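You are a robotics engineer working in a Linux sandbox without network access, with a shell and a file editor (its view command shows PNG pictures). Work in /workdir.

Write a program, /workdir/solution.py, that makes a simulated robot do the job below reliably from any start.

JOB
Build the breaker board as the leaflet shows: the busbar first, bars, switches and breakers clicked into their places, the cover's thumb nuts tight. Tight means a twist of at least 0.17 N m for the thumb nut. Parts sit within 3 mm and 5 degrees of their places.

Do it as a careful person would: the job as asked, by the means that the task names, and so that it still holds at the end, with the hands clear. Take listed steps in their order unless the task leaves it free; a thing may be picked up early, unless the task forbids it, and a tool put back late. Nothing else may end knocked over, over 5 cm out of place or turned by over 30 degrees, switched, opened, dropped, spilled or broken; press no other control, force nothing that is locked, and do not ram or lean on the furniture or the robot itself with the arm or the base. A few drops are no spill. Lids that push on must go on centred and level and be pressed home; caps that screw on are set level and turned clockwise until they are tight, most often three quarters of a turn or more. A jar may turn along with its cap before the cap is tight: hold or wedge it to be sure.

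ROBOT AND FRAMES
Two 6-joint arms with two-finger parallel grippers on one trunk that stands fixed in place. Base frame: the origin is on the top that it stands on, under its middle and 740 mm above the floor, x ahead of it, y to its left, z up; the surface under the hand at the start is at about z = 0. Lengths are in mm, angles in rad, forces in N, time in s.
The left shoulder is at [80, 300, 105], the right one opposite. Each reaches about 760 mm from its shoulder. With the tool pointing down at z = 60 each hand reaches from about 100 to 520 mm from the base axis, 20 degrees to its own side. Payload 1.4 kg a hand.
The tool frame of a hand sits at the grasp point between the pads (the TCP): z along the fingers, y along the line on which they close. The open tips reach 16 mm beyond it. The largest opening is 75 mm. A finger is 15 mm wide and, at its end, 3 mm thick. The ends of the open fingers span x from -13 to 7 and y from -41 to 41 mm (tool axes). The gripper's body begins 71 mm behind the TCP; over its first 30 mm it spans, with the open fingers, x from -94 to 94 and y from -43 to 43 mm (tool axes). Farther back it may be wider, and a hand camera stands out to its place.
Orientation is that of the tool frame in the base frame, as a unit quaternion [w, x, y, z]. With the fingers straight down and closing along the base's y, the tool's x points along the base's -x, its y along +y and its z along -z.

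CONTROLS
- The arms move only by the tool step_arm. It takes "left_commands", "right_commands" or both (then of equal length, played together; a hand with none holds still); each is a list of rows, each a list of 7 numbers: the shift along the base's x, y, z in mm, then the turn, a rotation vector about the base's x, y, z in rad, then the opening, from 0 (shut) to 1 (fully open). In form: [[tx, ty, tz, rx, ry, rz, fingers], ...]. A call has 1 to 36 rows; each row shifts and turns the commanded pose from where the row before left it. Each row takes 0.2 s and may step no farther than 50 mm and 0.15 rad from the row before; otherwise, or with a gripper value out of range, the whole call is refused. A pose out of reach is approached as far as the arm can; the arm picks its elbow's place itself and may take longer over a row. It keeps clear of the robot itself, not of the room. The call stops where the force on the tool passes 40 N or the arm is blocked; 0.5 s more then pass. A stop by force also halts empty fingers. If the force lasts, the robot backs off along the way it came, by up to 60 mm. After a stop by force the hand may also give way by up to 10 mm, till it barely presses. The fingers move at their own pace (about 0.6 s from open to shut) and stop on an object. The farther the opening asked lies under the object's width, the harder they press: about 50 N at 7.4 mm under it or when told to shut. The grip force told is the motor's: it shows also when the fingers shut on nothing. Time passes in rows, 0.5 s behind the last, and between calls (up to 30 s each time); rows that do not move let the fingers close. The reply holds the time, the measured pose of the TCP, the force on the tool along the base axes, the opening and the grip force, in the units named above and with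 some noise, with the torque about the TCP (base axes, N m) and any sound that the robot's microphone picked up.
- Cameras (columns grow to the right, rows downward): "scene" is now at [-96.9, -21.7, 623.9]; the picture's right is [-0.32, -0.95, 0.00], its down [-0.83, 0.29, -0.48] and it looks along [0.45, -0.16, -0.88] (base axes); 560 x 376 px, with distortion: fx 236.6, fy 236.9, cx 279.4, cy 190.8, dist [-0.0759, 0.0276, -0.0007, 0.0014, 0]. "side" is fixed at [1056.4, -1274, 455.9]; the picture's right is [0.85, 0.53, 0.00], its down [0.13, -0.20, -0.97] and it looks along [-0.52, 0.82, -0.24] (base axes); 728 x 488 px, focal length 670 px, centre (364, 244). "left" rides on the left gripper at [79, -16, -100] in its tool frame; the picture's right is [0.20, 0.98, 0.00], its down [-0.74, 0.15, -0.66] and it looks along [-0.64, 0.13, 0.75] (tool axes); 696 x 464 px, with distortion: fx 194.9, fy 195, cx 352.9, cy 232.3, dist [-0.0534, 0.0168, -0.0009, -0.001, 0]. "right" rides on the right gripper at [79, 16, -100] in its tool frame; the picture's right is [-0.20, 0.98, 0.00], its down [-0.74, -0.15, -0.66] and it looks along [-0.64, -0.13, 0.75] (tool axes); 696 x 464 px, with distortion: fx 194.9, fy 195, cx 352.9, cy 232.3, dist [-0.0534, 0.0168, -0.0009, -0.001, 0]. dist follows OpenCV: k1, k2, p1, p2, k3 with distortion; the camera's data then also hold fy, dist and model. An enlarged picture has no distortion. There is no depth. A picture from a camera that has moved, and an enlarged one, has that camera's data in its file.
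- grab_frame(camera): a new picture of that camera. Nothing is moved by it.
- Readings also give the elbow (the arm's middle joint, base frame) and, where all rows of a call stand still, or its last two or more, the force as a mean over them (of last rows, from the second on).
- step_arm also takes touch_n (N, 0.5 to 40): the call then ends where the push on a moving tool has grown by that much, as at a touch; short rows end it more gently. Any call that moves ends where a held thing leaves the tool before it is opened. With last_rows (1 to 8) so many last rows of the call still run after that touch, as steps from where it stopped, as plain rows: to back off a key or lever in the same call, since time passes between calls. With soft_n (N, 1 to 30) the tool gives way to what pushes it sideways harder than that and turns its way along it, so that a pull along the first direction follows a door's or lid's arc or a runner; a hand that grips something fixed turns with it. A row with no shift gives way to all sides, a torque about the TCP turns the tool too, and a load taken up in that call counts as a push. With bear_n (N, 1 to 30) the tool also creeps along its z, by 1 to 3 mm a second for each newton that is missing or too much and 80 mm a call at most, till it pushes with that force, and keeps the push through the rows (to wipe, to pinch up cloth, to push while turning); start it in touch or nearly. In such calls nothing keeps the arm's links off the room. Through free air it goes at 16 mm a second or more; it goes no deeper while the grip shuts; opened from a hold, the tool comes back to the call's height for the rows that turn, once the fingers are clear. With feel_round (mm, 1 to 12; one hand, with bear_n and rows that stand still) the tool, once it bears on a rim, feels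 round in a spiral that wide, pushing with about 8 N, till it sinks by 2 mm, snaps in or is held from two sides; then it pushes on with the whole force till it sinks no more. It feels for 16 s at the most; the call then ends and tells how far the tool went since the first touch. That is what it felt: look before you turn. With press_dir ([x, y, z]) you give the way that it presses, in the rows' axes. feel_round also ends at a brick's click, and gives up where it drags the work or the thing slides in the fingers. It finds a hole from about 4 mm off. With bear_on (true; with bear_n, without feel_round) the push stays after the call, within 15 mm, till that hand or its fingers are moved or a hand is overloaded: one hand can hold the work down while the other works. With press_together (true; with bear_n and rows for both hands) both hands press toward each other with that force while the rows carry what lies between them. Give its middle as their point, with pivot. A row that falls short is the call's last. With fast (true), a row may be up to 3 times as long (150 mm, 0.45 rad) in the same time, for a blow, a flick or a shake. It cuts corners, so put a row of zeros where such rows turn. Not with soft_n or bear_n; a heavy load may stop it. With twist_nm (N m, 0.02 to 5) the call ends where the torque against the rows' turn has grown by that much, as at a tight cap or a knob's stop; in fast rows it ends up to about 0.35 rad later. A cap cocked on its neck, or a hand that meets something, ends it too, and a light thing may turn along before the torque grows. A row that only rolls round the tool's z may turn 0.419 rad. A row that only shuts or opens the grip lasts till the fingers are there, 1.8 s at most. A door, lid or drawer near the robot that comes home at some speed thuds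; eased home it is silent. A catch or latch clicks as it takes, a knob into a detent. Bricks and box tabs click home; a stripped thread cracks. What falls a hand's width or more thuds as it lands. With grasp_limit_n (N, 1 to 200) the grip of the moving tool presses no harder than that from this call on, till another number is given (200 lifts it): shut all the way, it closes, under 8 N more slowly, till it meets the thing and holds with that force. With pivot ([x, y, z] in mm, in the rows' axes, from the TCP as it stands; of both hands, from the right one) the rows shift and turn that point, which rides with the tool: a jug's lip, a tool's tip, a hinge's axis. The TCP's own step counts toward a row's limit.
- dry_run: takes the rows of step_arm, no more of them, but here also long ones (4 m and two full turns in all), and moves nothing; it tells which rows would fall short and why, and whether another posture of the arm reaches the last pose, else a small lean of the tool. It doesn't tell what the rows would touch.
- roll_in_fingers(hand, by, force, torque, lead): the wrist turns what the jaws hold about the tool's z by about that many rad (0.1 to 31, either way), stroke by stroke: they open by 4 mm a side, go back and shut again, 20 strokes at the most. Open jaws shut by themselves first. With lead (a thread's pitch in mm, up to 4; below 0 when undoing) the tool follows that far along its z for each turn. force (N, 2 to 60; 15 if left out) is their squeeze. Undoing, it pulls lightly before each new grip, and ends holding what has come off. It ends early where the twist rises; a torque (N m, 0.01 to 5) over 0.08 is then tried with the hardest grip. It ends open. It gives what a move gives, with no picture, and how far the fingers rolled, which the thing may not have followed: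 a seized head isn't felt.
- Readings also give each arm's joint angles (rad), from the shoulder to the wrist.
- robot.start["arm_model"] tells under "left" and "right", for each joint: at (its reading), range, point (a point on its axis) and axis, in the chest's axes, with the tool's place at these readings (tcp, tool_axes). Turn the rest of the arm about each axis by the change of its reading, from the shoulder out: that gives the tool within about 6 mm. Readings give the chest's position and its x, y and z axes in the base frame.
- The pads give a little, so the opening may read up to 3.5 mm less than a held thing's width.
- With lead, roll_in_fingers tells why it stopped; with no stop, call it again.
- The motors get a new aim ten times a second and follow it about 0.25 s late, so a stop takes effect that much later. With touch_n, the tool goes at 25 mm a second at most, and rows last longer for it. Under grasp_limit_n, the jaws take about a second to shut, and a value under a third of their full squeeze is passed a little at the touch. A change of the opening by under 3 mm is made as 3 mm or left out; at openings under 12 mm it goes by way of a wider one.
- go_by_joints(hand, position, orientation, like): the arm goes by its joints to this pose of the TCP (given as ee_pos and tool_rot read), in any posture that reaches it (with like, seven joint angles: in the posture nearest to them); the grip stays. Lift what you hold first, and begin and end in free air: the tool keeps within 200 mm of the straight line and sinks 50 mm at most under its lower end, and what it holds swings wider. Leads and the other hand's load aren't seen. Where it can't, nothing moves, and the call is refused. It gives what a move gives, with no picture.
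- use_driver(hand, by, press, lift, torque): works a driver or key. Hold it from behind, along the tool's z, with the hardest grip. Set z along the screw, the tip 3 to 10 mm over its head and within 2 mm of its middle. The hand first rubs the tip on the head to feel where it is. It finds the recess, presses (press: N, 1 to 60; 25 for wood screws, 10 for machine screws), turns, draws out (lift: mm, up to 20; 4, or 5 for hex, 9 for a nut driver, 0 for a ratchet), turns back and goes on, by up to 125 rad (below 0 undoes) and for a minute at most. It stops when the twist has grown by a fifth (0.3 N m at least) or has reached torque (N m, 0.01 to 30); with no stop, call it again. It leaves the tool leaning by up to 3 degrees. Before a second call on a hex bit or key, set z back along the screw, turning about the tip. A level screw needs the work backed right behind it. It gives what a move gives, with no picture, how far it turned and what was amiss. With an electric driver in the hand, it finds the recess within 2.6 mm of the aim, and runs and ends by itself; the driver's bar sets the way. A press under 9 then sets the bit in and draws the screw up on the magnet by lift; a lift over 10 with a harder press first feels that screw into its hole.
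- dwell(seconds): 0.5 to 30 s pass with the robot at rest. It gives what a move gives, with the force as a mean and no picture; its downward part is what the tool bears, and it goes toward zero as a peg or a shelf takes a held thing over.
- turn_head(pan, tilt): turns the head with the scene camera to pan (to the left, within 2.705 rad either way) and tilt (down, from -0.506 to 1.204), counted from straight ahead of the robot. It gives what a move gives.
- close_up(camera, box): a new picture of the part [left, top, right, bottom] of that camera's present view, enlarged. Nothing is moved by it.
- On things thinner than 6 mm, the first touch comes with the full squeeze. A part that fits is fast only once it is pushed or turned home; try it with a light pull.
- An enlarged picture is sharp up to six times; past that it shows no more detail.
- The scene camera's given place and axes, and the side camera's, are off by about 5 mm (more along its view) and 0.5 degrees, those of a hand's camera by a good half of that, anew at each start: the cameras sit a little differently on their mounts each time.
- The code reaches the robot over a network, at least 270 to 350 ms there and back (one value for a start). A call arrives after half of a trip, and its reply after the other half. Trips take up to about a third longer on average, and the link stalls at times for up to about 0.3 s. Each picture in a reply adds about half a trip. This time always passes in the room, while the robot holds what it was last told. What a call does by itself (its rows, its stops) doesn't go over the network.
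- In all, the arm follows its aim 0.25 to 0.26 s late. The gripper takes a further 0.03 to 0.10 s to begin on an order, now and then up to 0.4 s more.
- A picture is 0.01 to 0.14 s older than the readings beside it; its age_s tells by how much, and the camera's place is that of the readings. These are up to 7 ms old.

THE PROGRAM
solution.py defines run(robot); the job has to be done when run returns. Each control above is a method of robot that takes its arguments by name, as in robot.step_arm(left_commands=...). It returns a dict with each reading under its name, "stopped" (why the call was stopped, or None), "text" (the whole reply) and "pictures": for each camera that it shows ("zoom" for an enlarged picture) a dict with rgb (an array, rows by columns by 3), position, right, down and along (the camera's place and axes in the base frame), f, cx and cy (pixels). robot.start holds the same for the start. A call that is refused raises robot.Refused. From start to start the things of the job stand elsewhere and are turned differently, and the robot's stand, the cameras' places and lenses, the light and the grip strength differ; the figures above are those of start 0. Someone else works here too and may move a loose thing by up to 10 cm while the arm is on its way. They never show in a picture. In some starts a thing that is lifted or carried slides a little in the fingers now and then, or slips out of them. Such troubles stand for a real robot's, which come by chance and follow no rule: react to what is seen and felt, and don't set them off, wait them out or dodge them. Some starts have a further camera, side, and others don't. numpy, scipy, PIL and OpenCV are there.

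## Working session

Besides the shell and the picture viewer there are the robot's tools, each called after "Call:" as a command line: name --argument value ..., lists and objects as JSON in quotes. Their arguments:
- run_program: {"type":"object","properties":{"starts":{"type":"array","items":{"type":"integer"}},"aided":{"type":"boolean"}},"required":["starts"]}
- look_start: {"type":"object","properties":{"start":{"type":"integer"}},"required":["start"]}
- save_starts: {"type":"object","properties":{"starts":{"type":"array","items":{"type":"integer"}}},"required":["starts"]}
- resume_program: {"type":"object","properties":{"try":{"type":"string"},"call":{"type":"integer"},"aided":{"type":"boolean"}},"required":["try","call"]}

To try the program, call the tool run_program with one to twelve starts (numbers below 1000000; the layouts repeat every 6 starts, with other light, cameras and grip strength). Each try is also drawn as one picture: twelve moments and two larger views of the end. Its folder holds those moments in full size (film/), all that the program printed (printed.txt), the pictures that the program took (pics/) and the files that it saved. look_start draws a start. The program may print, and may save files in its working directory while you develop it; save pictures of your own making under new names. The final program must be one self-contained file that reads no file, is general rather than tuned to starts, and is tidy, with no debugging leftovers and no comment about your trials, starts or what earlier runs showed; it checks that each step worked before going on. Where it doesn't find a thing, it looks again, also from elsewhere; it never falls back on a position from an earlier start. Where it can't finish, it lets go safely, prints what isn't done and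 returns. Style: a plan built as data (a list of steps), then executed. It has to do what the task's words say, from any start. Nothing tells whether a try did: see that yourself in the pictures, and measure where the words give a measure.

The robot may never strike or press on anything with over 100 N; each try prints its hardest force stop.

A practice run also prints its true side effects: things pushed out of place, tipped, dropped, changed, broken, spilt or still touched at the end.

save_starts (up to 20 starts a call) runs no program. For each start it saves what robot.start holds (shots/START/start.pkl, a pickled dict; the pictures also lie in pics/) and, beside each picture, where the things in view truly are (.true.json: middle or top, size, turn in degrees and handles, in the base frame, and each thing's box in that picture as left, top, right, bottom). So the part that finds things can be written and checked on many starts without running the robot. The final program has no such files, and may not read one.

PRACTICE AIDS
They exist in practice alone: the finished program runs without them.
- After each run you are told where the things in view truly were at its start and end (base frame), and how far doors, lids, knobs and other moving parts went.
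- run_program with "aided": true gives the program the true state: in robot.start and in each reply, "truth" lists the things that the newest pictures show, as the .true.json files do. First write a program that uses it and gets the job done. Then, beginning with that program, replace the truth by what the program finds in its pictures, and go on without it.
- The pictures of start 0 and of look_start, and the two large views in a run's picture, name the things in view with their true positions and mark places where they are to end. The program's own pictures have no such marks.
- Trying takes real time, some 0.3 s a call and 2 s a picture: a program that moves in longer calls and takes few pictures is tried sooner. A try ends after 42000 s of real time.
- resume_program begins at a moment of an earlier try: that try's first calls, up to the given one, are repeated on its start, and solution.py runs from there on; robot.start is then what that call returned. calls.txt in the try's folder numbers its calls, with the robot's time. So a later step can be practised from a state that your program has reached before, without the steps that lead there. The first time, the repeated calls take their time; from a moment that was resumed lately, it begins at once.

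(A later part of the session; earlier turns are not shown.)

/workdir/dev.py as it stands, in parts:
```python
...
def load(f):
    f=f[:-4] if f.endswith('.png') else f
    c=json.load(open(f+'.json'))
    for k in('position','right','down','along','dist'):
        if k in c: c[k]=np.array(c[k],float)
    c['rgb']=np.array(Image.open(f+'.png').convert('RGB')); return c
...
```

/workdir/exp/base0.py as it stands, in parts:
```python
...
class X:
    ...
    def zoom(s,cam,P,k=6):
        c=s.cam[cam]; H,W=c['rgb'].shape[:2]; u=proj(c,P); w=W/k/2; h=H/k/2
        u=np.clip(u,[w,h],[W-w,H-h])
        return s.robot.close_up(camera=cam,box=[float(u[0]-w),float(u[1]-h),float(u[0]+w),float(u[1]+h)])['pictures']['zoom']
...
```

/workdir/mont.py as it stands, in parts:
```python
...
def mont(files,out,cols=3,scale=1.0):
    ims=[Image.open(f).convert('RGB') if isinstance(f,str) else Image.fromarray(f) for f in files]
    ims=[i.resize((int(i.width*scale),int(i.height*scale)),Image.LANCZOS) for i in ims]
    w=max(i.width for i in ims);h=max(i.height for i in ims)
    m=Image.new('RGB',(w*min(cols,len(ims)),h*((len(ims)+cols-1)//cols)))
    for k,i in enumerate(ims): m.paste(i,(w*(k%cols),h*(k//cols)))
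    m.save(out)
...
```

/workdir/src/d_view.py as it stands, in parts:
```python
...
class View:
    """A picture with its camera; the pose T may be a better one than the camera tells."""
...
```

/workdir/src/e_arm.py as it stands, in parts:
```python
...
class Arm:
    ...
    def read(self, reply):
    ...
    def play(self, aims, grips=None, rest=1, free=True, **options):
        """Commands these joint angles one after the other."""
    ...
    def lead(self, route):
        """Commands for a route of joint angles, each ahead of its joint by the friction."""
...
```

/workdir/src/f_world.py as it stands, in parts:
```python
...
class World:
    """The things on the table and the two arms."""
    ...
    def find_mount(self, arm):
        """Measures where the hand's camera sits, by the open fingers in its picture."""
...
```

View /workdir/start0/pics/000_scene.png

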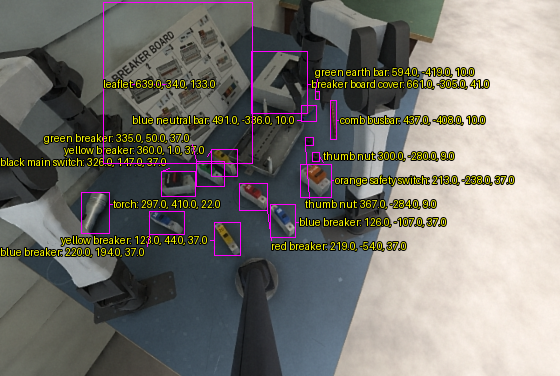

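```bash
cd /workdir && ls runs/014_start6 runs/014_start6/film && ls runs/003_start0/pics && ls shots/6 shots/6/pics && cat shots/6/pics/000_scene.true.json | head -60; cat models_dev.py; cat mk
```

```text
runs/014_start6:
calls.txt
done_busbar.png
done_orange.png
done_red.png
done_yellow.png
film
film.png
held_busbar.png
held_orange.png
held_red.png
held_yellow.png
in_busbar_0.png
in_orange_0.png
in_red_0.png
in_yellow_0.png
log.pkl
over_busbar_0.png
over_orange_0.png
over_red_0.png
over_yellow_0.png
pics
pre_busbar.png
pre_orange.png
pre_red.png
pre_yellow.png
printed.txt
solution.py
states.pkl

runs/014_start6/film:
00_0s.png
01_20s.png
02_37s.png
03_55s.png
04_73s.png
05_91s.png
06_103s.png
07_126s.png
08_154s.png
09_181s.png
10_217s.png
11_244s.png
000_left.json
000_left.png
000_right.json
000_right.png
000_scene.json
000_scene.png
000_side.json
000_side.png
001_zoom.json
001_zoom.png
002_zoom.json
002_zoom.png
003_zoom.json
003_zoom.png
shots/6:
pics
start.pkl

shots/6/pics:
000_left.json
000_left.png
000_left.true.json
000_right.json
000_right.png
000_right.true.json
000_scene.json
000_scene.png
000_scene.true.json
000_side.json
000_side.png
000_side.true.json
{"time_s": 0.0, "things": [{"name": "comb busbar", "centre": [437.0, -408.0, 10.0], "size": [176.0, 7.0, 20.0], "yaw": -21.0, "tilt": 0, "foot_top_z": [0.0, 20.0], "box": [382, 148, 388, 188]}, {"name": "breaker board cover", "centre": [661.0, -305.0, 41.0], "size": [240.0, 170.0, 82.0], "yaw": -43.0, "tilt": 0, "foot_top_z": [0.0, 82.0], "box": [305, 90, 364, 153]}, {"name": "blue neutral bar", "centre": [491.0, -336.0, 10.0], "size": [76.0, 12.0, 19.0], "yaw": -57.0, "tilt": 0, "foot_top_z": [0.0, 19.0], "box": [352, 149, 369, 164]}, {"name": "green earth bar", "centre": [594.0, -419.0, 10.0], "size": [76.0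, 12.0, 19.0], "yaw": -34.0, "tilt": 0, "foot_top_z": [0.0, 19.0]}, {"name": "black main switch", "centre": [326.0, 147.0, 37.0], "size": [35.0, 84.0, 75.0], "yaw": -11.0, "tilt": 0, "foot_top_z": [0.0, 75.0], "box": [198, 189, 232, 214]}, {"name": "orange safety switch", "centre": [213.0, -238.0, 37.0], "size": [35.0, 84.0, 75.0], "yaw": -66.0, "tilt": 0, "foot_top_z": [0.0, 75.0], "box": [339, 209, 372, 247]}, {"name": "red breaker", "centre": [219.0, -54.0, 37.0], "size": [17.0, 84.0, 75.0], "yaw": -54.0, "tilt": 0, "foot_top_z": [0.0, 75.0], "box": [275, 216, 301, 247]}, {"name": "yellow breaker", "centre": [360.0, 1.0, 37.0], "size": [17.0, 84.0, 75.0], "yaw": -58.0, "tilt": 0, "foot_top_z": [0.0, 75.0], "box": [254, 176, 275, 205]}, {"name": "yellow breaker", "centre": [123.0, 44.0, 37.0], "size": [17.0, 84.0, 75.0], "yaw": -71.0, "tilt": 0, "foot_top_z": [0.0, 75.0], "box": [241, 249, 261, 288]}, {"name": "blue breaker", "centre": [126.0, -107.0, 37.0], "size": [17.0, 84.0, 75.0], "yaw": -72.0, "tilt": 0, "foot_top_z": [0.0, 75.0], "box": [301, 244, 324, 282]}, {"name": "blue breaker", "centre": [220.0, 194.0, 37.0], "size": [17.0, 84.0, 75.0], "yaw": -43.0, "tilt": 0, "foot_top_z": [0.0, 75.0], "box": [181, 223, 210, 252]}, {"name": "green breaker", "centre": [335.0, 50.0, 37.0], "size": [17.0, 84.0, 75.0], "yaw": -49.0, "tilt": 0, "foot_top_z": [0.0, 75.0], "box": [236, 184, 261, 212]}, {"name": "thumb nut", "centre": [300.0, -280.0, 9.0], "size": [25.0, 25.0, 18.0], "yaw": -62.0, "tilt": 0, "foot_top_z": [0.0, 18.0], "box": [355, 198, 364, 208]}, {"name": "thumb nut", "centre": [367.0, -284.0, 9.0], "size": [25.0, 25.0, 18.0], "yaw": -48.0, "tilt": 0, "foot_top_z": [0.0, 18.0], "box": [351, 181, 359, 189]}, {"name": "torch", "centre": [297.0, 410.0, 22.0], "size":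 [167.0, 44.0, 44.0], "yaw": -25.0, "tilt": 0, "foot_top_z": [0.0, 44.0], "handles": [[276.0, 419.0, 18.0]], "box": [120, 192, 149, 228]}, {"name": "leaflet", "centre": [639.0, 34.0, 133.0], "size": [420.0, 193.0, 265.0], "yaw": -44.0, "tilt": 0, "foot_top_z": [0.0, 265.0], "box": [174, 38, 307, 181]}]}GREY=(170,170,165); DARK=(85,85,90); STEEL=(135,135,130); SLOT=(60,60,60); WHITE=(225,225,220); BLACK=(50,48,50)
BP=dict(L=116,W=81,H=20,t=2.5,fl=4,rz=29,rw=17.5,rl=93,pitch=18,sl=5.5,sw=2.5,es=90.3,et=3,ez=41,hx=48.5,hy=64.5,hl=41.5,hw=9.5,hz=20,hf=16,ht=3,hg=12,cy=-36,cw=6.8,ct=3,cx0=73,cx1=91.5,cz=12,px=104,py=64,pr=6,pz=72,sr=3,sz=87,tx=137,tw=12,tz=3,pw=12,rt=1.5)
def board(p):
    class P: pass
    P.__dict__; P=type('P',(),p)
    s=[box(P.L,P.W,(0,P.fl),GREY),box(P.rl,P.rw,(P.rz-P.rt,P.rz),STEEL),box(P.rl,P.pw,(P.fl,P.rz-P.rt),GREY)]
    s+=[box(((k-4.5)*P.pitch-P.sl,(k-4.5)*P.pitch+P.sl),P.sw,(P.rz,P.rz+.05),SLOT) for k in range(10)]
    for a in(-1,1):
        s+=[box((a*P.L,a*(P.L-P.t)),P.W,(0,P.H),GREY,0.8),box(P.L,(a*P.W,a*(P.W-P.t)),(0,P.H),GREY,0.8),
            box((a*P.L,a*P.tx),P.tw,(0,P.tz),GREY),box((a*P.es,a*(P.es+P.et)),P.rw,(P.rz,P.ez),DARK),
            box((a*P.hx-P.hl,a*P.hx+P.hl),(P.hy-P.hw,P.hy+P.hw),(P.fl,P.hf),DARK),
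            box((a*P.cx1,a*(P.cx1-P.ct)),(P.cy-P.cw,P.cy+P.cw),(P.fl,P.cz),DARK),
            rod(a*P.px,a*P.py,P.pr,(P.fl,P.pz),WHITE),rod(a*P.px,a*P.py,P.sr,(P.pz,P.sz),GREY)]
        for b in(-1,1):
            s+=[box((a*P.cx0,a*P.cx1),(P.cy+b*P.cw,P.cy+b*(P.cw-P.ct)),(P.fl,P.cz),DARK),
                box((a*P.hx+b*P.hl,a*P.hx+b*(P.hl-P.ht)),(P.hy-P.hw,P.hy+P.hw),(P.hf,P.hz),DARK)]
            for c in(-1,1):
                s+=[box((a*P.hx+b*P.hg,a*P.hx+b*P.hl),(P.hy+c*P.hw,P.hy+c*(P.hw-P.ht)),(P.hf,P.hz),DARK)]
    return s
RED=(200,55,55); ORANGE=(228,125,55); BLUE=(50,100,195); GREEN=(55,150,80); YELLOW=(230,195,45); BRASS=(170,135,60); COPPER=(215,115,60)
def ns(p): return type('P',(),p)
KP=dict(w=8.6,l=42,sh=44,nl=22.5,nw=8.6,nz=68,gl=18,gz=5,lw=5,ly0=-11,ly1=-3,lz=75,sy=32,sr=3.5)
def breaker(p,col=RED,xs=(0,)):
    P=ns(p)
    s=[box(P.w,P.l,(P.gz,P.sh),WHITE,.7),box(P.nw,P.nl,(P.sh,P.nz),col,.7),box(P.lw,(P.ly0,P.ly1),(P.nz,P.lz),BLACK,1.2)]
    for a in(-1,1):
        s+=[box(P.w,(a*P.gl,a*P.l),(0,P.gz+2),WHITE,.7)]
    return s
TP=dict(l=38,w=6,h=11,bl=34,bw=4,bz=17,sp=9.5,sr=2.7,sz=19)
def bar(p,col=BLUE):
    P=ns(p)
    return [box(P.l,P.w,(0,P.h),col,.8),box(P.bl,P.bw,(P.h,P.bz),BRASS,.3)]+[rod((k-3)*P.sp,0,P.sr,(P.bz,P.sz),(180,180,180)) for k in range(7)]
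UP=dict(l=88,w=3.5,h=15,tl=4,tw=.8,tz=20,p=18)
def busbar(p):
    P=ns(p)
    return [box(P.l,P.w,(0,P.h),ORANGE,.5)]+[box(((k-4.5)*P.p-P.tl,(k-4.5)*P.p+P.tl),P.tw,(P.h,P.tz),(150,70,30)) for k in range(10)]
CP=dict(l=120,w=85,h=68,t=3,wl=92,ww=24,rl=40,ry=-42,rw=7,rz=82,hx=104,hy=64,hr=4.5)
def cover(p):
    P=ns(p); z=(P.h-P.t,P.h)
    s=[box(P.rl,(P.ry-P.rw,P.ry+P.rw),(P.h,P.rz),(105,105,105),2)]
    for a in(-1,1):
        s+=[box(P.l,(a*P.ww,a*P.w),z,WHITE),box((a*P.wl,a*P.l),P.w,z,WHITE),box(P.l,(a*P.w,a*(P.w-P.t)),(0,P.h),WHITE),box((a*P.l,a*(P.l-P.t)),P.w,(0,P.h),WHITE),rod(a*P.hx,a*P.hy,P.hr,(P.h,P.h+.05),SLOT),box(P.l-P.t,(a*(P.w-P.t),a*(P.w-P.t-.1)),(0,P.h-P.t),(70,85,100)),box((a*(P.l-P.t),a*(P.l-P.t-.1)),P.w-P.t,(0,P.h-P.t),(70,85,100))]
    return s
FP=dict(x0=6.,x1=7.,x2=9.,b0=-6.,b1=-32.,b2=-68.,t0=2.5,t1=8.,t2=22.,z0=16.,z1=-12.,z2=-48.,g1=0.,g2=2.)
def fingers(p,w):
    P=ns(p); s=[]
    for a in(-1,1):
        ring=lambda z,x,b,t,g:[(x,a*(w/2+g),z),(b,a*(w/2+g),z),(x,a*(w/2+t),z),(b,a*(w/2+t),z)]
        r0,r1,r2=ring(P.z0,P.x0,P.b0,P.t0,0),ring(P.z1,P.x1,P.b1,P.t1,P.g1),ring(P.z2,P.x2,P.b2,P.t2,P.g2)
        s+=[Solid(r0+r1,(60,60,62)),Solid(r1+r2,(60,60,62))]
    return s
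def fingers2(w,dx=0,dz=0):
    # z, near x, far x, inner, outer
    R=[(19,-3.5,-14.5,0,2.6),(13.4,-2.8,-22,0,3.8),(-5.5,-2.8,-38.8,.8,7.6),(-45,-2.8,-70,3,25.2)]
    s=[]
    for a in(-1,1):
        ring=lambda z,x,b,g,t:[(x+dx,a*(w/2+g),z+dz),(b+dx,a*(w/2+g+.5*(z<15)),z+dz),(x+dx,a*(w/2+t),z+dz),(b+dx,a*(w/2+g+2.6),z+dz)]
        s+=[Solid(ring(*R[i])+ring(*R[i+1]),(55,55,57)) for i in range(3)]
    return s
F3=dict(x0=3.8,b0=-7.2,t0=2.6,z0=14.5,x1=4.5,b1=-14.7,t1=3.8,z1=8.4,x2=4.5,b2=-31.5,g2=.8,t2=7.6,z2=-10.5,x3=4.5,b3=-66.,g3=3.2,t3=27.4,gb=.5)
def fingers3(p,w):
    P=ns(p); R=[(P.z0,P.x0,P.b0,0,P.t0),(P.z1,P.x1,P.b1,0,P.t1),(P.z2,P.x2,P.b2,P.g2,P.t2),(-55,P.x3,P.b3,P.g3,P.t3)]
    s=[]
    for a in(-1,1):
        ring=lambda z,x,b,g,t:[(x,a*(w/2+g),z),(b,a*(w/2+g+P.gb*(z<12)),z),(x,a*(w/2+t),z),(b,a*(w/2+g+2.6),z)]
        s+=[Solid(ring(*R[i])+ring(*R[i+1]),(55,55,57)) for i in range(3)]
    return s
BP2=dict(L=116.,W=81.,H=22.,t=3.,fl=4.,rz=30.,rw=17.5,rl=94.,sl=5.45,sw=2.45,es=90.8,et=3.1,ez=41.7,ew=17.5,hx=48.,hy=64.,hl=41.6,hw=9.7,hz=22.,hf=18.,ht=3.2,hg=12.,cy=-36.4,cw=7.,ct=3.,cx0=70.,cx1=91.7,cz=14.,px=102.,py=62.,pr=5.6,pz=73.,sr=3.1,sz=86.5,pw=14.,pl=92.,rt=1.5,bv=.6,tx=137.,tw=11.,tz=3.)
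def board2(p):
    P=ns(p); b=P.bv
    s=[box(P.L,P.W,(0,P.fl),GREY),box(P.rl,P.rw,(P.rz-P.rt,P.rz),STEEL),box(P.pl,P.pw,(P.fl,P.rz-P.rt),GREY,2)]
    s+=[box(((k-4.5)*18-P.sl,(k-4.5)*18+P.sl),P.sw,(P.rz,P.rz+.05),SLOT) for k in range(10)]
    for a in(-1,1):
        s+=[box((a*P.L,a*(P.L-P.t)),P.W,(0,P.H),GREY,1),box(P.L,(a*P.W,a*(P.W-P.t)),(0,P.H),GREY,1),
            box((a*P.L,a*P.tx),P.tw,(0,P.tz),GREY),box((a*P.es,a*(P.es+P.et)),P.ew,(P.rz,P.ez),DARK,b),
            box((a*P.hx-P.hl,a*P.hx+P.hl),(P.hy-P.hw,P.hy+P.hw),(P.fl,P.hf),DARK,b),
            box((a*P.cx1,a*(P.cx1-P.ct)),(P.cy-P.cw,P.cy+P.cw),(P.fl,P.cz),DARK,b),
            rod(a*P.px,a*P.py,P.pr,(P.fl,P.pz),WHITE),rod(a*P.px,a*P.py,P.sr,(P.pz,P.sz),GREY)]
        for d in(-1,1):
            s+=[box((a*P.cx0,a*P.cx1),(P.cy+d*P.cw,P.cy+d*(P.cw-P.ct)),(P.fl,P.cz),DARK,b),
                box((a*P.hx+d*P.hl,a*P.hx+d*(P.hl-P.ht)),(P.hy-P.hw,P.hy+P.hw),(P.hf,P.hz),DARK,b)]
            for c in(-1,1):
                s+=[box((a*P.hx+d*P.hg,a*P.hx+d*P.hl),(P.hy+c*P.hw,P.hy+c*(P.hw-P.ht)),(P.hf,P.hz),DARK,b)]
    return s
#!/bin/bash
cat "$@" > /workdir/solution.py; python3 -m py_compile /workdir/solution.py
```

View /workdir/runs/014_start6/film.png

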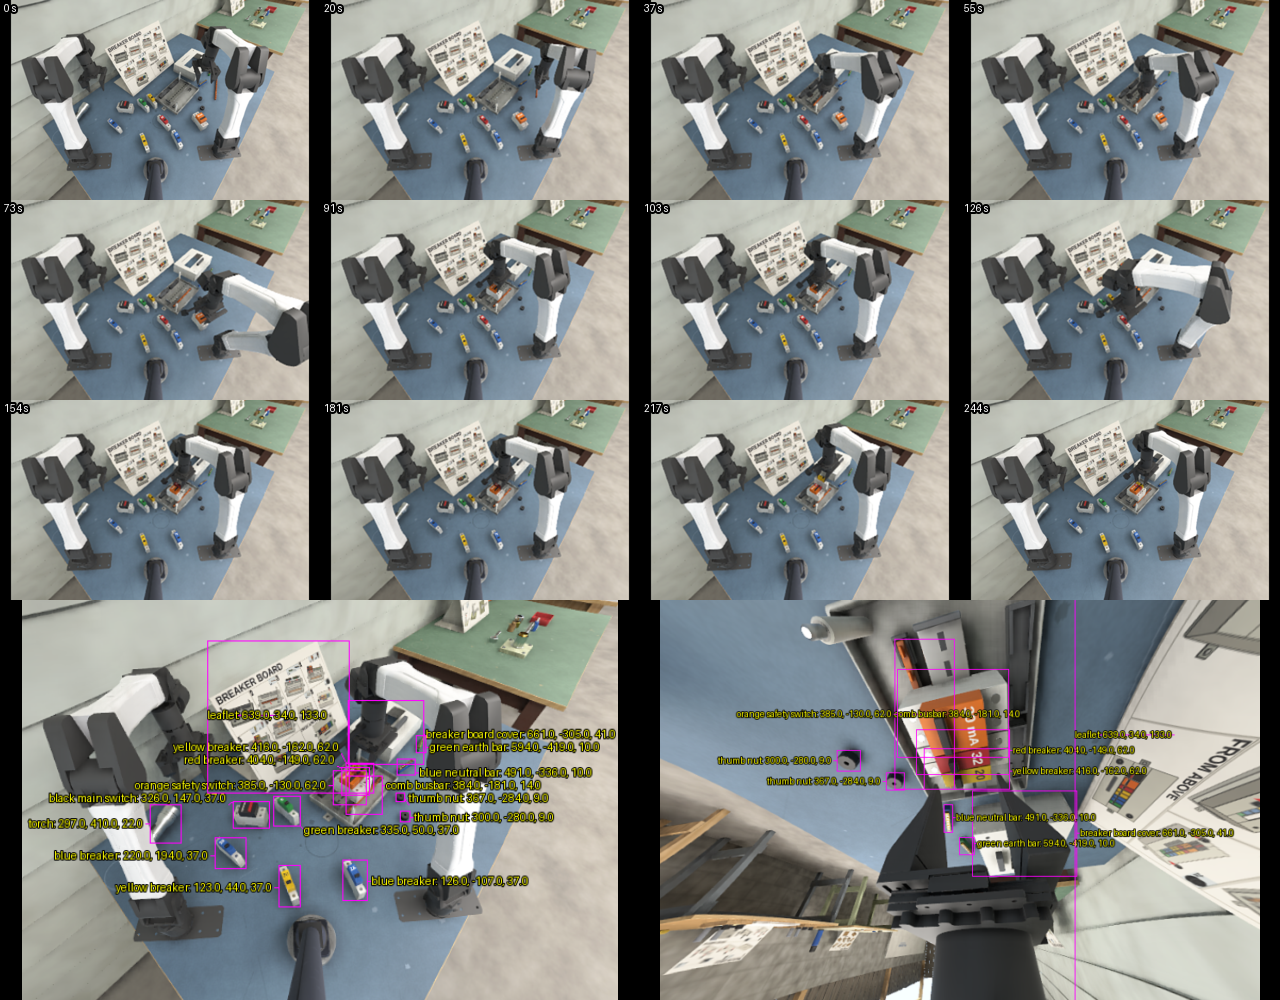

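```bash
cd /workdir && ls pics; tail -30 runs/014_start6/printed.txt; tail -5 runs/014_start6/calls.txt; for s in 0 1 2 3 4 5; do python3 - <<E
import json
t=json.load(open('shots/$s/pics/000_scene.true.json'))['things']
for c in ('side','left','right'):
    try:
        for u in json.load(open('shots/$s/pics/000_%s.true.json'%c))['things']:
            if not any(u['centre']==v['centre'] for v in t): t.append(u)
    except Exception as e: pass
print($s,'; '.join('%s %d %d %d'%(u['name'].replace(' breaker',''),u['centre'][0],u['centre'][1],u['yaw']) for u in t))
E
done
```

```text
m.png
m2.png
m3.png
[155]    match yellow [0.53, 0.53] 0.58 615 [-0.6  0.2  2.6  0.1  0.2  0.8]
[158]    match yellow [0.49, 0.49] 0.54 613 [ 1.3 -1.7  0.3 -0.   0.  -0.2]
[161] at grasp [-0.3 -0.3 -0.6 -0.5 -0.8  0.3] [ 0.5  0.3 -0.4]
[162] width 44.5 [-0.8 -0.1 -0.6 -0.5 -0.8  0.4]
[165]    match yellow [0.48, 0.48] 0.47 557 [-0.3  0.4  1.  -0.1 -0.1  0. ]
[165] in hand [-2.1 -0.5  0.2 -0.6  0.7  0.3] 44.5
[165]    travel right [ 423. -168.  132.] height 210 spare 14.9 20
[168]    match board [0.52] 0.57 915 [-0.7  0.6 -1.   0.2  0.2 -0.1]
[168]    match yellow [0.53] 0.53 480 [ 0.4 -0.1 -0.1 -0.1 -0.3  0.1]
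[171]    match board [0.58] 0.59 1048 [-0.2  0.3  0.7 -0.  -0.1  0.1]
[171]    match yellow [0.47] 0.49 304 [ 0.4 -0.5  0.  -0.7 -0.4 -0.2]
[173]    match board [0.57] 0.59 1036 [ 0. -0. -0.  0. -0. -0.]
[173]    match yellow [0.47] 0.49 304 [ 0.  -0.   0.  -0.1 -0.1 -0. ]
[175]   lined True [ 0.6  0.9  8.   0.5 -0.3 -0.1]
[177]    match board [0.57] 0.59 1129 [ 0.3 -0.2 -0.1  0.   0.   0. ]
[177]    match yellow [0.5] 0.51 286 [ 0.1 -0.1 -0.1 -0.1 -0.  -0. ]
[177]   lined True [ 0.5  0.7  8.1  0.4 -0.4 -0.2]
[178]   dipped [ 0.  -0.6  2.4 -0.4  0.  -0.2] [-0.6 -0.9  0.5]
[180]    match board [0.57] 0.6 1162 [-0.7  0.2  0.2  0.1  0.1 -0. ]
[180]    match yellow [0.51] 0.5 262 [-0.   0.   0.1  0.   0.  -0.1]
[180]   seen [ 0.5 -0.3  2.4 -0.4 -0.1 -0.3]
[181]   press 10 [ 1.6 -0.4  0.1 -0.6 -0.2 -0.3] [0.9 0.4 4.9] [-0.  -0.1  0. ]
[182]   press 15 [ 1.8 -1.1 -0.4 -0.7 -0.2 -0.3] [ 1.   0.3 10.8] [-0. -0.  0.]
[183]   press 20 [ 1.6 -1.3 -1.4 -0.9 -0.2 -0.3] [ 1.1  0.3 17.1] [-0.1 -0.1  0.1]
[184]   press 25 [ 0.8 -3.1 -3.  -1.2 -0.1 -0.3] [ 1.1  0.5 21.6] [-0.  -0.1  0. ]
[185]    ! None ['heard: snap']
[185]   press 30 [ 1.  -3.4 -4.6 -1.2 -0.2 -0.4] [ 0.1  1.  25.8] [-0.1 -0.2 -0.1]
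[190]    match board [0.55] 0.61 950 [ 0.7 -0.6 -0.6  0.1  0.1 -0.1]
[190]    match yellow [0.46] 0.51 258 [-0.8  0.1  0.  -0.1 -0.4  0.2]
[190] DONE yellow [ 0.7 -0.3 -0.4 -0.1 -0.7 -0.1] snap
186 239.8 s step_arm
187 241.4 s step_arm
188 243.3 s step_arm
189 243.6 s grab_frame
190 244.1 s close_up
0 comb busbar 437 -408 -21; breaker board cover 661 -305 -43; blue neutral bar 491 -336 -57; green earth bar 594 -419 -34; black main switch 326 147 -11; orange safety switch 213 -238 -66; red 219 -54 -54; yellow 360 1 -58; yellow 123 44 -71; blue 126 -107 -72; blue 220 194 -43; green 335 50 -49; thumb nut 300 -280 -62; thumb nut 367 -284 -48; torch 297 410 -25; leaflet 639 34 -44
1 comb busbar 339 -476 -59; breaker board cover 636 -340 -42; blue neutral bar 468 -399 -45; green earth bar 534 -513 -39; black main switch 251 72 -30; orange safety switch 128 -158 -37; red 36 -86 -53; yellow 200 -57 -27; yellow 59 113 -73; blue 240 -100 -28; blue 111 -2 -29; green 184 124 -67; thumb nut 266 -270 -37; thumb nut 320 -323 -39; torch 262 375 -25; leaflet 648 -26 -46
2 comb busbar 376 -443 -40; breaker board cover 665 -325 -51; blue neutral bar 430 -337 -37; green earth bar 556 -447 -52; black main switch 261 43 -41; orange safety switch 213 -216 -62; red 110 21 -65; yellow 375 37 -46; yellow 58 90 -66; blue 153 -20 -31; blue 278 195 -63; green 354 105 -45; thumb nut 288 -248 -64; thumb nut 353 -311 -60; torch 297 410 -25; leaflet 638 48 -46
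3 comb busbar 418 -408 -59; breaker board cover 700 -302 -52; blue neutral bar 506 -327 -72; green earth bar 575 -491 -14; black main switch 353 155 -73; orange safety switch 176 -94 -67; red 133 23 -64; yellow 402 74 -40; yellow 84 -78 -41; blue 240 24 -28; blue 120 130 -67; green 202 101 -59; thumb nut 259 -195 -23; thumb nut 280 -247 -27; torch 297 410 -25; leaflet 656 61 -46
4 comb busbar 410 -455 -76; breaker board cover 675 -326 -45; blue neutral bar 496 -322 -52; green earth bar 567 -396 -73; black main switch 302 95 -63; orange safety switch 176 -131 -34; red 117 18 -65; yellow 347 23 -73; yellow 67 110 -11; blue 97 -111 -46; blue 166 -4 -43; green 213 140 -41; thumb nut 275 -78 -57; thumb nut 297 -233 -47; torch 297 410 -25; leaflet 700 -44 -47
5 comb busbar 472 -414 -22; breaker board cover 673 -363 -47; blue neutral bar 502 -354 -45; green earth bar 596 -449 -49; black main switch 388 103 -14; orange safety switch 193 -221 -75; red 133 12 -58; yellow 257 -43 -45; yellow 49 95 -30; blue 189 -6 -47; blue 135 103 -60; green 243 146 -74; thumb nut 302 -237 -45; thumb nut 323 -296 -54; torch 297 410 -25; leaflet 739 -100 -49
```

```bash
cd /workdir && cat mont.py; python3 mont.py pics/m.png 3 1.2 shots/{6,7,8,9,10,11}/pics/000_scene.png; ls runs/003_start1/pics runs/004_start6/pics runs/002_start1/pics
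```

```text
import sys
from PIL import Image
def mont(files,out,cols=3,scale=1.0):
    ims=[Image.open(f).convert('RGB') if isinstance(f,str) else Image.fromarray(f) for f in files]
    ims=[i.resize((int(i.width*scale),int(i.height*scale)),Image.LANCZOS) for i in ims]
    w=max(i.width for i in ims);h=max(i.height for i in ims)
    m=Image.new('RGB',(w*min(cols,len(ims)),h*((len(ims)+cols-1)//cols)))
    for k,i in enumerate(ims): m.paste(i,(w*(k%cols),h*(k//cols)))
    m.save(out)
if __name__=='__main__':
    mont(sys.argv[4:],sys.argv[1],int(sys.argv[2]),float(sys.argv[3]))
runs/002_start1/pics:
000_left.json
000_left.png
000_right.json
000_right.png
000_scene.json
000_scene.png
000_side.json
000_side.png

runs/003_start1/pics:
000_left.json
000_left.png
000_right.json
000_right.png
000_scene.json
000_scene.png
000_side.json
000_side.png
001_zoom.json
001_zoom.png
002_zoom.json
002_zoom.png
003_zoom.json
003_zoom.png

runs/004_start6/pics:
000_left.json
000_left.png
000_right.json
000_right.png
000_scene.json
000_scene.png
000_side.json
000_side.png
002_right.json
002_right.png
003_zoom.json
003_zoom.png
004_zoom.json
004_zoom.png
005_zoom.json
005_zoom.png
006_zoom.json
006_zoom.png
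008_zoom.json
008_zoom.png
009_zoom.json
009_zoom.png
```

View /workdir/pics/m.png

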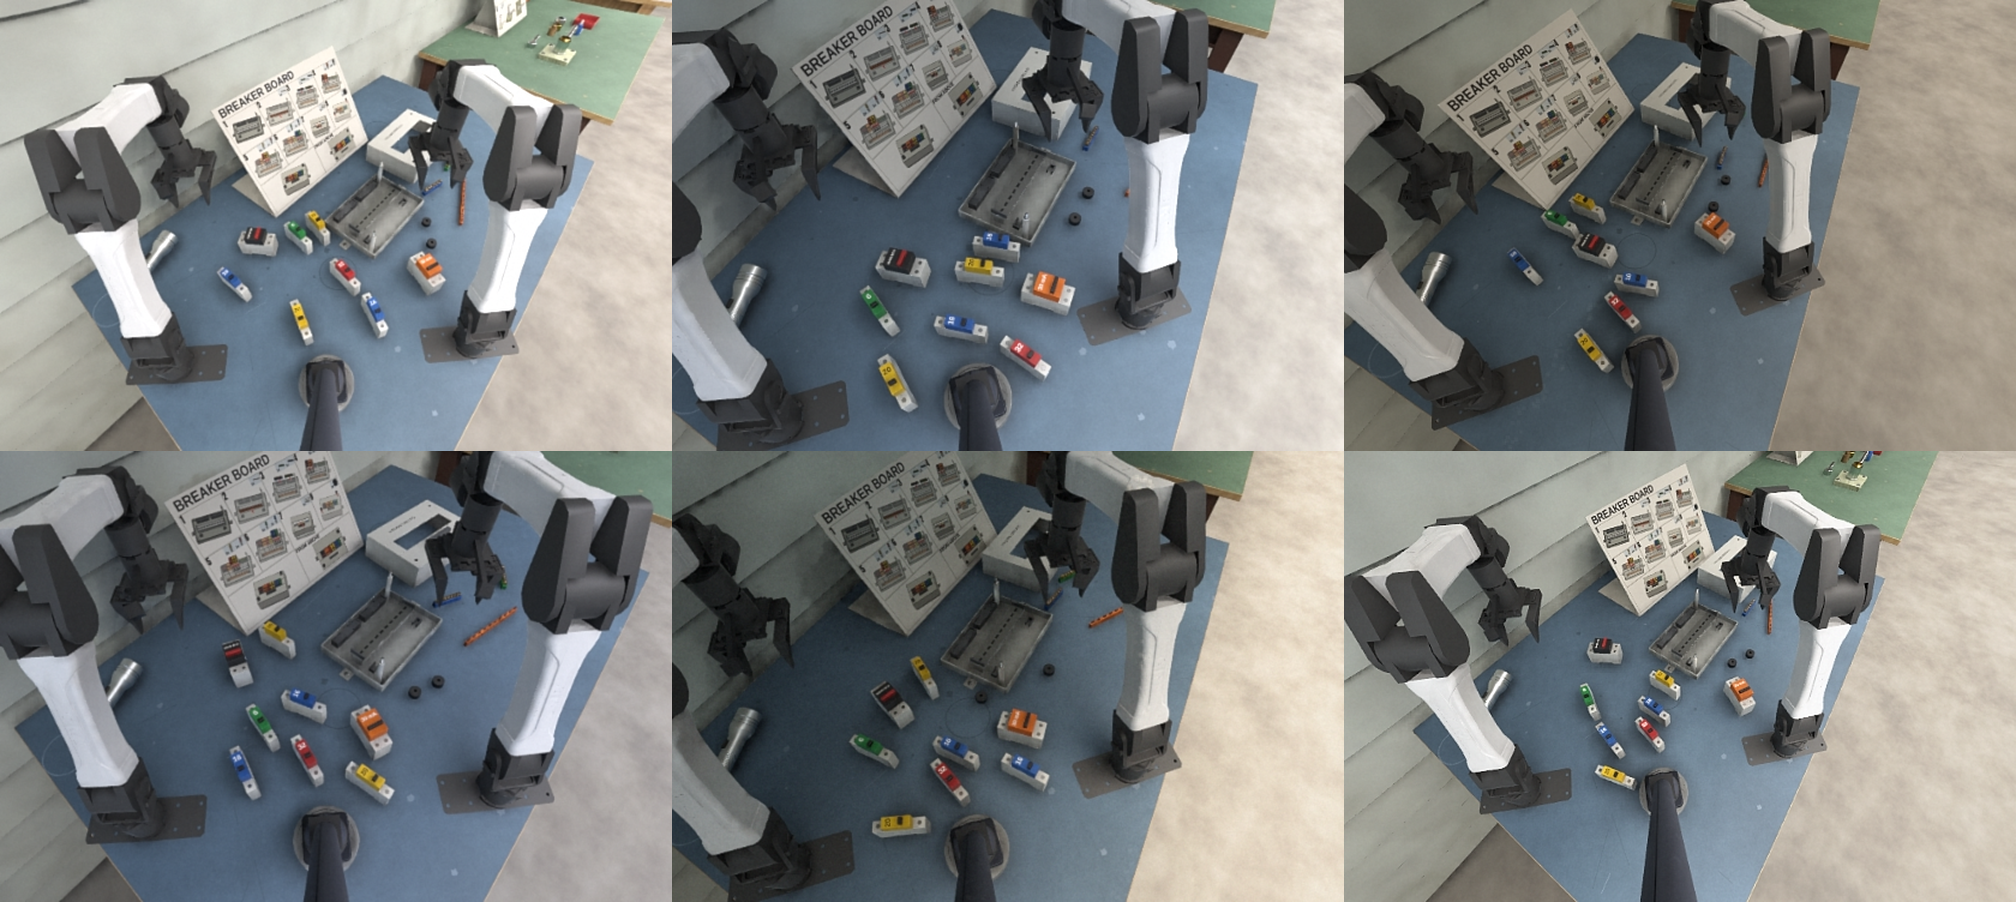

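```bash
cd /workdir && cat > exp/s1.py <<'E'
import pickle
def run(robot):
    w=World(robot)
    for a in w.arms.values(): print('mount',a.side,round(w.find_mount(a),2),a.mount[:3,3].round(1))
    a=w.arms['right']
    a.play(a.lead([a.q+np.eye(6)[0]*a.chain.axes[0][2]*-0.1*k for k in range(1,12)]))
    robot.turn_head(pan=-0.3,tilt=1.05)
    v=View(robot.grab_frame(camera='scene')['pictures']['scene'])
    for j in range(3):
        for i in range(3):
            robot.close_up(camera='scene',box=[v.width*i*.32,v.height*j*.32,v.width*(i*.32+.36),v.height*(j*.32+.36)])
    pickle.dump({k:a.q for k,a in w.arms.items()},open('q.pkl','wb'))
E
./mk src/[a-f]_*.py exp/s1.py
```

```text
(no output)
```

Call:
run_program --starts '[12,13,14,15,16,17]'

```text
start 12: the program ran to its end; ended at 12 s after 16 calls; force stops 0; side effects: none; picture: runs/015_start12/film.png
truly, at the start (base frame, mm): comb busbar middle [437.0, -408.0, 10.0], turned -21.0 degrees; breaker board cover middle [661.0, -305.0, 41.0], turned -43.0 degrees; blue neutral bar middle [491.0, -336.0, 10.0], turned -57.0 degrees; green earth bar middle [594.0, -419.0, 10.0], turned -34.0 degrees; black main switch middle [326.0, 147.0, 37.0], turned -11.0 degrees; orange safety switch middle [213.0, -238.0, 37.0], turned -66.0 degrees; red breaker middle [219.0, -54.0, 37.0], turned -54.0 degrees; yellow breaker middle [360.0, 1.0, 37.0], turned -58.0 degrees; yellow breaker middle [123.0, 44.0, 37.0], turned -71.0 degrees; blue breaker middle [126.0, -107.0, 37.0], turned -72.0 degrees; blue breaker middle [220.0, 194.0, 37.0], turned -43.0 degrees; green breaker middle [335.0, 50.0, 37.0], turned -49.0 degrees; thumb nut middle [300.0, -280.0, 9.0], turned -62.0 degrees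; thumb nut middle [367.0, -284.0, 9.0], turned -48.0 degrees; torch middle [297.0, 410.0, 22.0], turned -25.0 degrees; leaflet middle [639.0, 34.0, 133.0], turned -44.0 degrees
truly, at the end (base frame, mm): comb busbar middle [437.0, -408.0, 10.0], turned -21.0 degrees; breaker board cover middle [661.0, -305.0, 41.0], turned -43.0 degrees; blue neutral bar middle [491.0, -336.0, 10.0], turned -57.0 degrees; green earth bar middle [594.0, -419.0, 10.0], turned -34.0 degrees; black main switch middle [326.0, 147.0, 37.0], turned -11.0 degrees; orange safety switch middle [213.0, -238.0, 37.0], turned -66.0 degrees; red breaker middle [219.0, -54.0, 37.0], turned -54.0 degrees; yellow breaker middle [360.0, 1.0, 37.0], turned -58.0 degrees; yellow breaker middle [123.0, 44.0, 37.0], turned -71.0 degrees; blue breaker middle [126.0, -107.0, 37.0], turned -72.0 degrees; blue breaker middle [220.0, 194.0, 37.0], turned -43.0 degrees; green breaker middle [335.0, 50.0, 37.0], turned -49.0 degrees; thumb nut middle [300.0, -280.0, 9.0], turned -62.0 degrees; thumb nut middle [367.0, -284.0, 9.0], turned -48.0 degrees; torch middle [297.0, 410.0, 22.0], turned -25.0 degrees; leaflet middle [639.0, 34.0, 133.0], turned -44.0 degrees
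mount right 0.58 [  83.4   19.  -100.7]
mount left 0.63 [  82.6  -19.9 -105.2]

start 13: the program ran to its end; ended at 12 s after 16 calls; force stops 0; side effects: none; picture: runs/015_start13/film.png
truly, at the start (base frame, mm): comb busbar middle [339.0, -476.0, 10.0], turned -59.0 degrees; breaker board cover middle [636.0, -340.0, 41.0], turned -42.0 degrees; blue neutral bar middle [468.0, -399.0, 10.0], turned -45.0 degrees; green earth bar middle [534.0, -513.0, 10.0], turned -39.0 degrees; black main switch middle [251.0, 72.0, 37.0], turned -30.0 degrees; orange safety switch middle [128.0, -158.0, 37.0], turned -37.0 degrees; red breaker middle [36.0, -86.0, 37.0], turned -53.0 degrees; yellow breaker middle [200.0, -57.0, 37.0], turned -27.0 degrees; yellow breaker middle [59.0, 113.0, 37.0], turned -73.0 degrees; blue breaker middle [240.0, -100.0, 37.0], turned -28.0 degrees; blue breaker middle [111.0, -2.0, 37.0], turned -29.0 degrees; green breaker middle [184.0, 124.0, 37.0], turned -67.0 degrees; thumb nut middle [266.0, -270.0, 9.0], turned -37.0 degrees; thumb nut middle [320.0, -323.0, 9.0], turned -39.0 degrees; torch middle [262.0, 375.0, 22.0], turned -25.0 degrees; leaflet middle [648.0, -26.0, 133.0], turned -46.0 degrees
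truly, at the end (base frame, mm): comb busbar middle [339.0, -476.0, 10.0], turned -59.0 degrees; breaker board cover middle [636.0, -340.0, 41.0], turned -42.0 degrees; blue neutral bar middle [468.0, -399.0, 10.0], turned -45.0 degrees; green earth bar middle [534.0, -513.0, 10.0], turned -39.0 degrees; black main switch middle [251.0, 72.0, 37.0], turned -30.0 degrees; orange safety switch middle [128.0, -158.0, 37.0], turned -37.0 degrees; red breaker middle [36.0, -86.0, 37.0], turned -53.0 degrees; yellow breaker middle [200.0, -57.0, 37.0], turned -27.0 degrees; yellow breaker middle [59.0, 113.0, 37.0], turned -73.0 degrees; blue breaker middle [240.0, -100.0, 37.0], turned -28.0 degrees; blue breaker middle [111.0, -2.0, 37.0], turned -29.0 degrees; green breaker middle [184.0, 124.0, 37.0], turned -67.0 degrees; thumb nut middle [266.0, -270.0, 9.0], turned -37.0 degrees; thumb nut middle [320.0, -323.0, 9.0], turned -39.0 degrees; torch middle [262.0, 375.0, 22.0], turned -25.0 degrees; leaflet middle [648.0, -26.0, 133.0], turned -46.0 degrees
mount right 0.53 [ 74.3  14.7 -96. ]
mount left 0.57 [  80.5  -18.6 -100.3]

start 14: the program ran to its end; ended at 12 s after 16 calls; force stops 0; side effects: none; picture: runs/015_start14/film.png
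truly, at the start (base frame, mm): comb busbar middle [376.0, -443.0, 10.0], turned -40.0 degrees; breaker board cover middle [665.0, -325.0, 41.0], turned -51.0 degrees; blue neutral bar middle [430.0, -337.0, 10.0], turned -37.0 degrees; green earth bar middle [556.0, -447.0, 10.0], turned -52.0 degrees; black main switch middle [261.0, 43.0, 37.0], turned -41.0 degrees; orange safety switch middle [213.0, -216.0, 37.0], turned -62.0 degrees; red breaker middle [110.0, 21.0, 37.0], turned -65.0 degrees; yellow breaker middle [375.0, 37.0, 37.0], turned -46.0 degrees; yellow breaker middle [58.0, 90.0, 37.0], turned -66.0 degrees; blue breaker middle [153.0, -20.0, 37.0], turned -31.0 degrees; blue breaker middle [278.0, 195.0, 37.0], turned -63.0 degrees; green breaker middle [354.0, 105.0, 37.0], turned -45.0 degrees; thumb nut middle [288.0, -248.0, 9.0], turned -64.0 degrees; thumb nut middle [353.0, -311.0, 9.0], turned -60.0 degrees; torch middle [297.0, 410.0, 22.0], turned -25.0 degrees; leaflet middle [638.0, 48.0, 133.0], turned -46.0 degrees
truly, at the end (base frame, mm): comb busbar middle [376.0, -443.0, 10.0], turned -40.0 degrees; breaker board cover middle [665.0, -325.0, 41.0], turned -51.0 degrees; blue neutral bar middle [430.0, -337.0, 10.0], turned -37.0 degrees; green earth bar middle [556.0, -447.0, 10.0], turned -52.0 degrees; black main switch middle [261.0, 43.0, 37.0], turned -41.0 degrees; orange safety switch middle [213.0, -216.0, 37.0], turned -62.0 degrees; red breaker middle [110.0, 21.0, 37.0], turned -65.0 degrees; yellow breaker middle [375.0, 37.0, 37.0], turned -46.0 degrees; yellow breaker middle [58.0, 90.0, 37.0], turned -66.0 degrees; blue breaker middle [153.0, -20.0, 37.0], turned -31.0 degrees; blue breaker middle [278.0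, 195.0, 37.0], turned -63.0 degrees; green breaker middle [354.0, 105.0, 37.0], turned -45.0 degrees; thumb nut middle [288.0, -248.0, 9.0], turned -64.0 degrees; thumb nut middle [353.0, -311.0, 9.0], turned -60.0 degrees; torch middle [297.0, 410.0, 22.0], turned -25.0 degrees; leaflet middle [638.0, 48.0, 133.0], turned -46.0 degrees
mount right 0.61 [ 74.7  14.3 -92.9]
mount left 0.65 [ 76.3 -16.4 -98.4]

start 15: the program ran to its end; ended at 11 s after 16 calls; force stops 0; side effects: none; picture: runs/015_start15/film.png
truly, at the start (base frame, mm): comb busbar middle [418.0, -408.0, 10.0], turned -59.0 degrees; breaker board cover middle [700.0, -302.0, 41.0], turned -52.0 degrees; blue neutral bar middle [506.0, -327.0, 10.0], turned -72.0 degrees; green earth bar middle [575.0, -491.0, 10.0], turned -14.0 degrees; black main switch middle [353.0, 155.0, 37.0], turned -73.0 degrees; orange safety switch middle [176.0, -94.0, 37.0], turned -67.0 degrees; red breaker middle [133.0, 23.0, 37.0], turned -64.0 degrees; yellow breaker middle [402.0, 74.0, 37.0], turned -40.0 degrees; yellow breaker middle [84.0, -78.0, 37.0], turned -41.0 degrees; blue breaker middle [240.0, 24.0, 37.0], turned -28.0 degrees; blue breaker middle [120.0, 130.0, 37.0], turned -67.0 degrees; green breaker middle [202.0, 101.0, 37.0], turned -59.0 degrees; thumb nut middle [259.0, -195.0, 9.0], turned -23.0 degrees; thumb nut middle [280.0, -247.0, 9.0], turned -27.0 degrees; torch middle [297.0, 410.0, 22.0], turned -25.0 degrees; leaflet middle [656.0, 61.0, 133.0], turned -46.0 degrees
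truly, at the end (base frame, mm): comb busbar middle [418.0, -408.0, 10.0], turned -59.0 degrees; breaker board cover middle [700.0, -302.0, 41.0], turned -52.0 degrees; blue neutral bar middle [506.0, -327.0, 10.0], turned -72.0 degrees; green earth bar middle [575.0, -491.0, 10.0], turned -14.0 degrees; black main switch middle [353.0, 155.0, 37.0], turned -73.0 degrees; orange safety switch middle [176.0, -94.0, 37.0], turned -67.0 degrees; red breaker middle [133.0, 23.0, 37.0], turned -64.0 degrees; yellow breaker middle [402.0, 74.0, 37.0], turned -40.0 degrees; yellow breaker middle [84.0, -78.0, 37.0], turned -41.0 degrees; blue breaker middle [240.0, 24.0, 37.0], turned -28.0 degrees; blue breaker middle [120.0, 130.0, 37.0], turned -67.0 degrees; green breaker middle [202.0, 101.0, 37.0], turned -59.0 degrees; thumb nut middle [259.0, -195.0, 9.0], turned -23.0 degrees; thumb nut middle [280.0, -247.0, 9.0], turned -27.0 degrees; torch middle [297.0, 410.0, 22.0], turned -25.0 degrees; leaflet middle [656.0, 61.0, 133.0], turned -46.0 degrees
mount right 0.38 [  77.9   15.7 -102. ]
mount left 0.7 [ 77.2 -13.4 -97.9]

start 16: the program ran to its end; ended at 13 s after 16 calls; force stops 0; side effects: none; picture: runs/015_start16/film.png
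truly, at the start (base frame, mm): comb busbar middle [410.0, -455.0, 10.0], turned -76.0 degrees; breaker board cover middle [675.0, -326.0, 41.0], turned -45.0 degrees; blue neutral bar middle [496.0, -322.0, 10.0], turned -52.0 degrees; green earth bar middle [567.0, -396.0, 10.0], turned -73.0 degrees; black main switch middle [302.0, 95.0, 37.0], turned -63.0 degrees; orange safety switch middle [176.0, -131.0, 37.0], turned -34.0 degrees; red breaker middle [117.0, 18.0, 37.0], turned -65.0 degrees; yellow breaker middle [347.0, 23.0, 37.0], turned -73.0 degrees; yellow breaker middle [67.0, 110.0, 37.0], turned -11.0 degrees; blue breaker middle [97.0, -111.0, 37.0], turned -46.0 degrees; blue breaker middle [166.0, -4.0, 37.0], turned -43.0 degrees; green breaker middle [213.0, 140.0, 37.0], turned -41.0 degrees; thumb nut middle [275.0, -78.0, 9.0], turned -57.0 degrees; thumb nut middle [297.0, -233.0, 9.0], turned -47.0 degrees; torch middle [297.0, 410.0, 22.0], turned -25.0 degrees; leaflet middle [700.0, -44.0, 133.0], turned -47.0 degrees
truly, at the end (base frame, mm): comb busbar middle [410.0, -455.0, 10.0], turned -76.0 degrees; breaker board cover middle [675.0, -326.0, 41.0], turned -45.0 degrees; blue neutral bar middle [496.0, -322.0, 10.0], turned -52.0 degrees; green earth bar middle [567.0, -396.0, 10.0], turned -73.0 degrees; black main switch middle [302.0, 95.0, 37.0], turned -63.0 degrees; orange safety switch middle [176.0, -131.0, 37.0], turned -34.0 degrees; red breaker middle [117.0, 18.0, 37.0], turned -65.0 degrees; yellow breaker middle [347.0, 23.0, 37.0], turned -73.0 degrees; yellow breaker middle [67.0, 110.0, 37.0], turned -11.0 degrees; blue breaker middle [97.0, -111.0, 37.0], turned -46.0 degrees; blue breaker middle [166.0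, -4.0, 37.0], turned -43.0 degrees; green breaker middle [213.0, 140.0, 37.0], turned -41.0 degrees; thumb nut middle [275.0, -78.0, 9.0], turned -57.0 degrees; thumb nut middle [297.0, -233.0, 9.0], turned -47.0 degrees; torch middle [297.0, 410.0, 22.0], turned -25.0 degrees
mount right 0.63 [ 80.5  16.4 -97.8]
mount left 0.72 [  78.1  -19.7 -103.2]

start 17: the program ran to its end; ended at 12 s after 16 calls; force stops 0; side effects: none; picture: runs/015_start17/film.png
truly, at the start (base frame, mm): comb busbar middle [472.0, -414.0, 10.0], turned -22.0 degrees; breaker board cover middle [673.0, -363.0, 41.0], turned -47.0 degrees; blue neutral bar middle [502.0, -354.0, 10.0], turned -45.0 degrees; green earth bar middle [596.0, -449.0, 10.0], turned -49.0 degrees; black main switch middle [388.0, 103.0, 37.0], turned -14.0 degrees; orange safety switch middle [193.0, -221.0, 37.0], turned -75.0 degrees; red breaker middle [133.0, 12.0, 37.0], turned -58.0 degrees; yellow breaker middle [257.0, -43.0, 37.0], turned -45.0 degrees; yellow breaker middle [49.0, 95.0, 37.0], turned -30.0 degrees; blue breaker middle [189.0, -6.0, 37.0], turned -47.0 degrees; blue breaker middle [135.0, 103.0, 37.0], turned -60.0 degrees; green breaker middle [243.0, 146.0, 37.0], turned -74.0 degrees; thumb nut middle [302.0, -237.0, 9.0], turned -45.0 degrees; thumb nut middle [323.0, -296.0, 9.0], turned -54.0 degrees; torch middle [297.0, 410.0, 22.0], turned -25.0 degrees; leaflet middle [739.0, -100.0, 133.0], turned -49.0 degrees
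truly, at the end (base frame, mm): comb busbar middle [472.0, -414.0, 10.0], turned -22.0 degrees; breaker board cover middle [673.0, -363.0, 41.0], turned -47.0 degrees; blue neutral bar middle [502.0, -354.0, 10.0], turned -45.0 degrees; green earth bar middle [596.0, -449.0, 10.0], turned -49.0 degrees; black main switch middle [388.0, 103.0, 37.0], turned -14.0 degrees; orange safety switch middle [193.0, -221.0, 37.0], turned -75.0 degrees; red breaker middle [133.0, 12.0, 37.0], turned -58.0 degrees; yellow breaker middle [257.0, -43.0, 37.0], turned -45.0 degrees; yellow breaker middle [49.0, 95.0, 37.0], turned -30.0 degrees; blue breaker middle [189.0, -6.0, 37.0], turned -47.0 degrees; blue breaker middle [135.0, 103.0, 37.0], turned -60.0 degrees; green breaker middle [243.0, 146.0, 37.0], turned -74.0 degrees; thumb nut middle [302.0, -237.0, 9.0], turned -45.0 degrees; thumb nut middle [323.0, -296.0, 9.0], turned -54.0 degrees; torch middle [297.0, 410.0, 22.0], turned -25.0 degrees
mount right 0.6 [  80.5   19.8 -104.8]
mount left 0.73 [ 72.4 -16.4 -95. ]
```

```bash
cd /workdir && ls runs/015_start12/pics | tr '\n' ' '; cat runs/015_start12/pics/006_scene.json; echo; cat runs/015_start12/pics/007_zoom.json; echo; cat runs/015_start12/pics/015_zoom.json
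cat > t.py <<'E'
exec(open('dev.py').read())
def stitch(tiles):
    f=tiles[0].focal[0]; T=tiles[4].T
    return None
for s in (12,):
    fs=sorted(glob.glob(f'runs/015_start{s}/pics/*zoom.png'))[-9:]
    mont(fs,'pics/m.png',3,1)
E
python3 t.py
```

```text
000_left.json 000_left.png 000_right.json 000_right.png 000_scene.json 000_scene.png 000_side.json 000_side.png 001_right.json 001_right.png 002_zoom.json 002_zoom.png 003_left.json 003_left.png 004_zoom.json 004_zoom.png 008_scene.json 008_scene.png 009_zoom.json 009_zoom.png 010_zoom.json 010_zoom.png 011_zoom.json 011_zoom.png 012_zoom.json 012_zoom.png 013_zoom.json 013_zoom.png 014_zoom.json 014_zoom.png 015_zoom.json 015_zoom.png 016_zoom.json 016_zoom.png 017_zoom.json 017_zoom.png 

{"position": [-94.8, -20.3, 625.4], "right": [-0.2969, -0.9549, 0.0], "down": [-0.828, 0.2574, -0.4981], "along": [0.4757, -0.1479, -0.8671], "f": 614.7, "cx": 762.9, "cy": -129.9, "age_s": 0.019}cat: runs/015_start12/pics/006_scene.json: No such file or directory
cat: runs/015_start12/pics/007_zoom.json: No such file or directory
```

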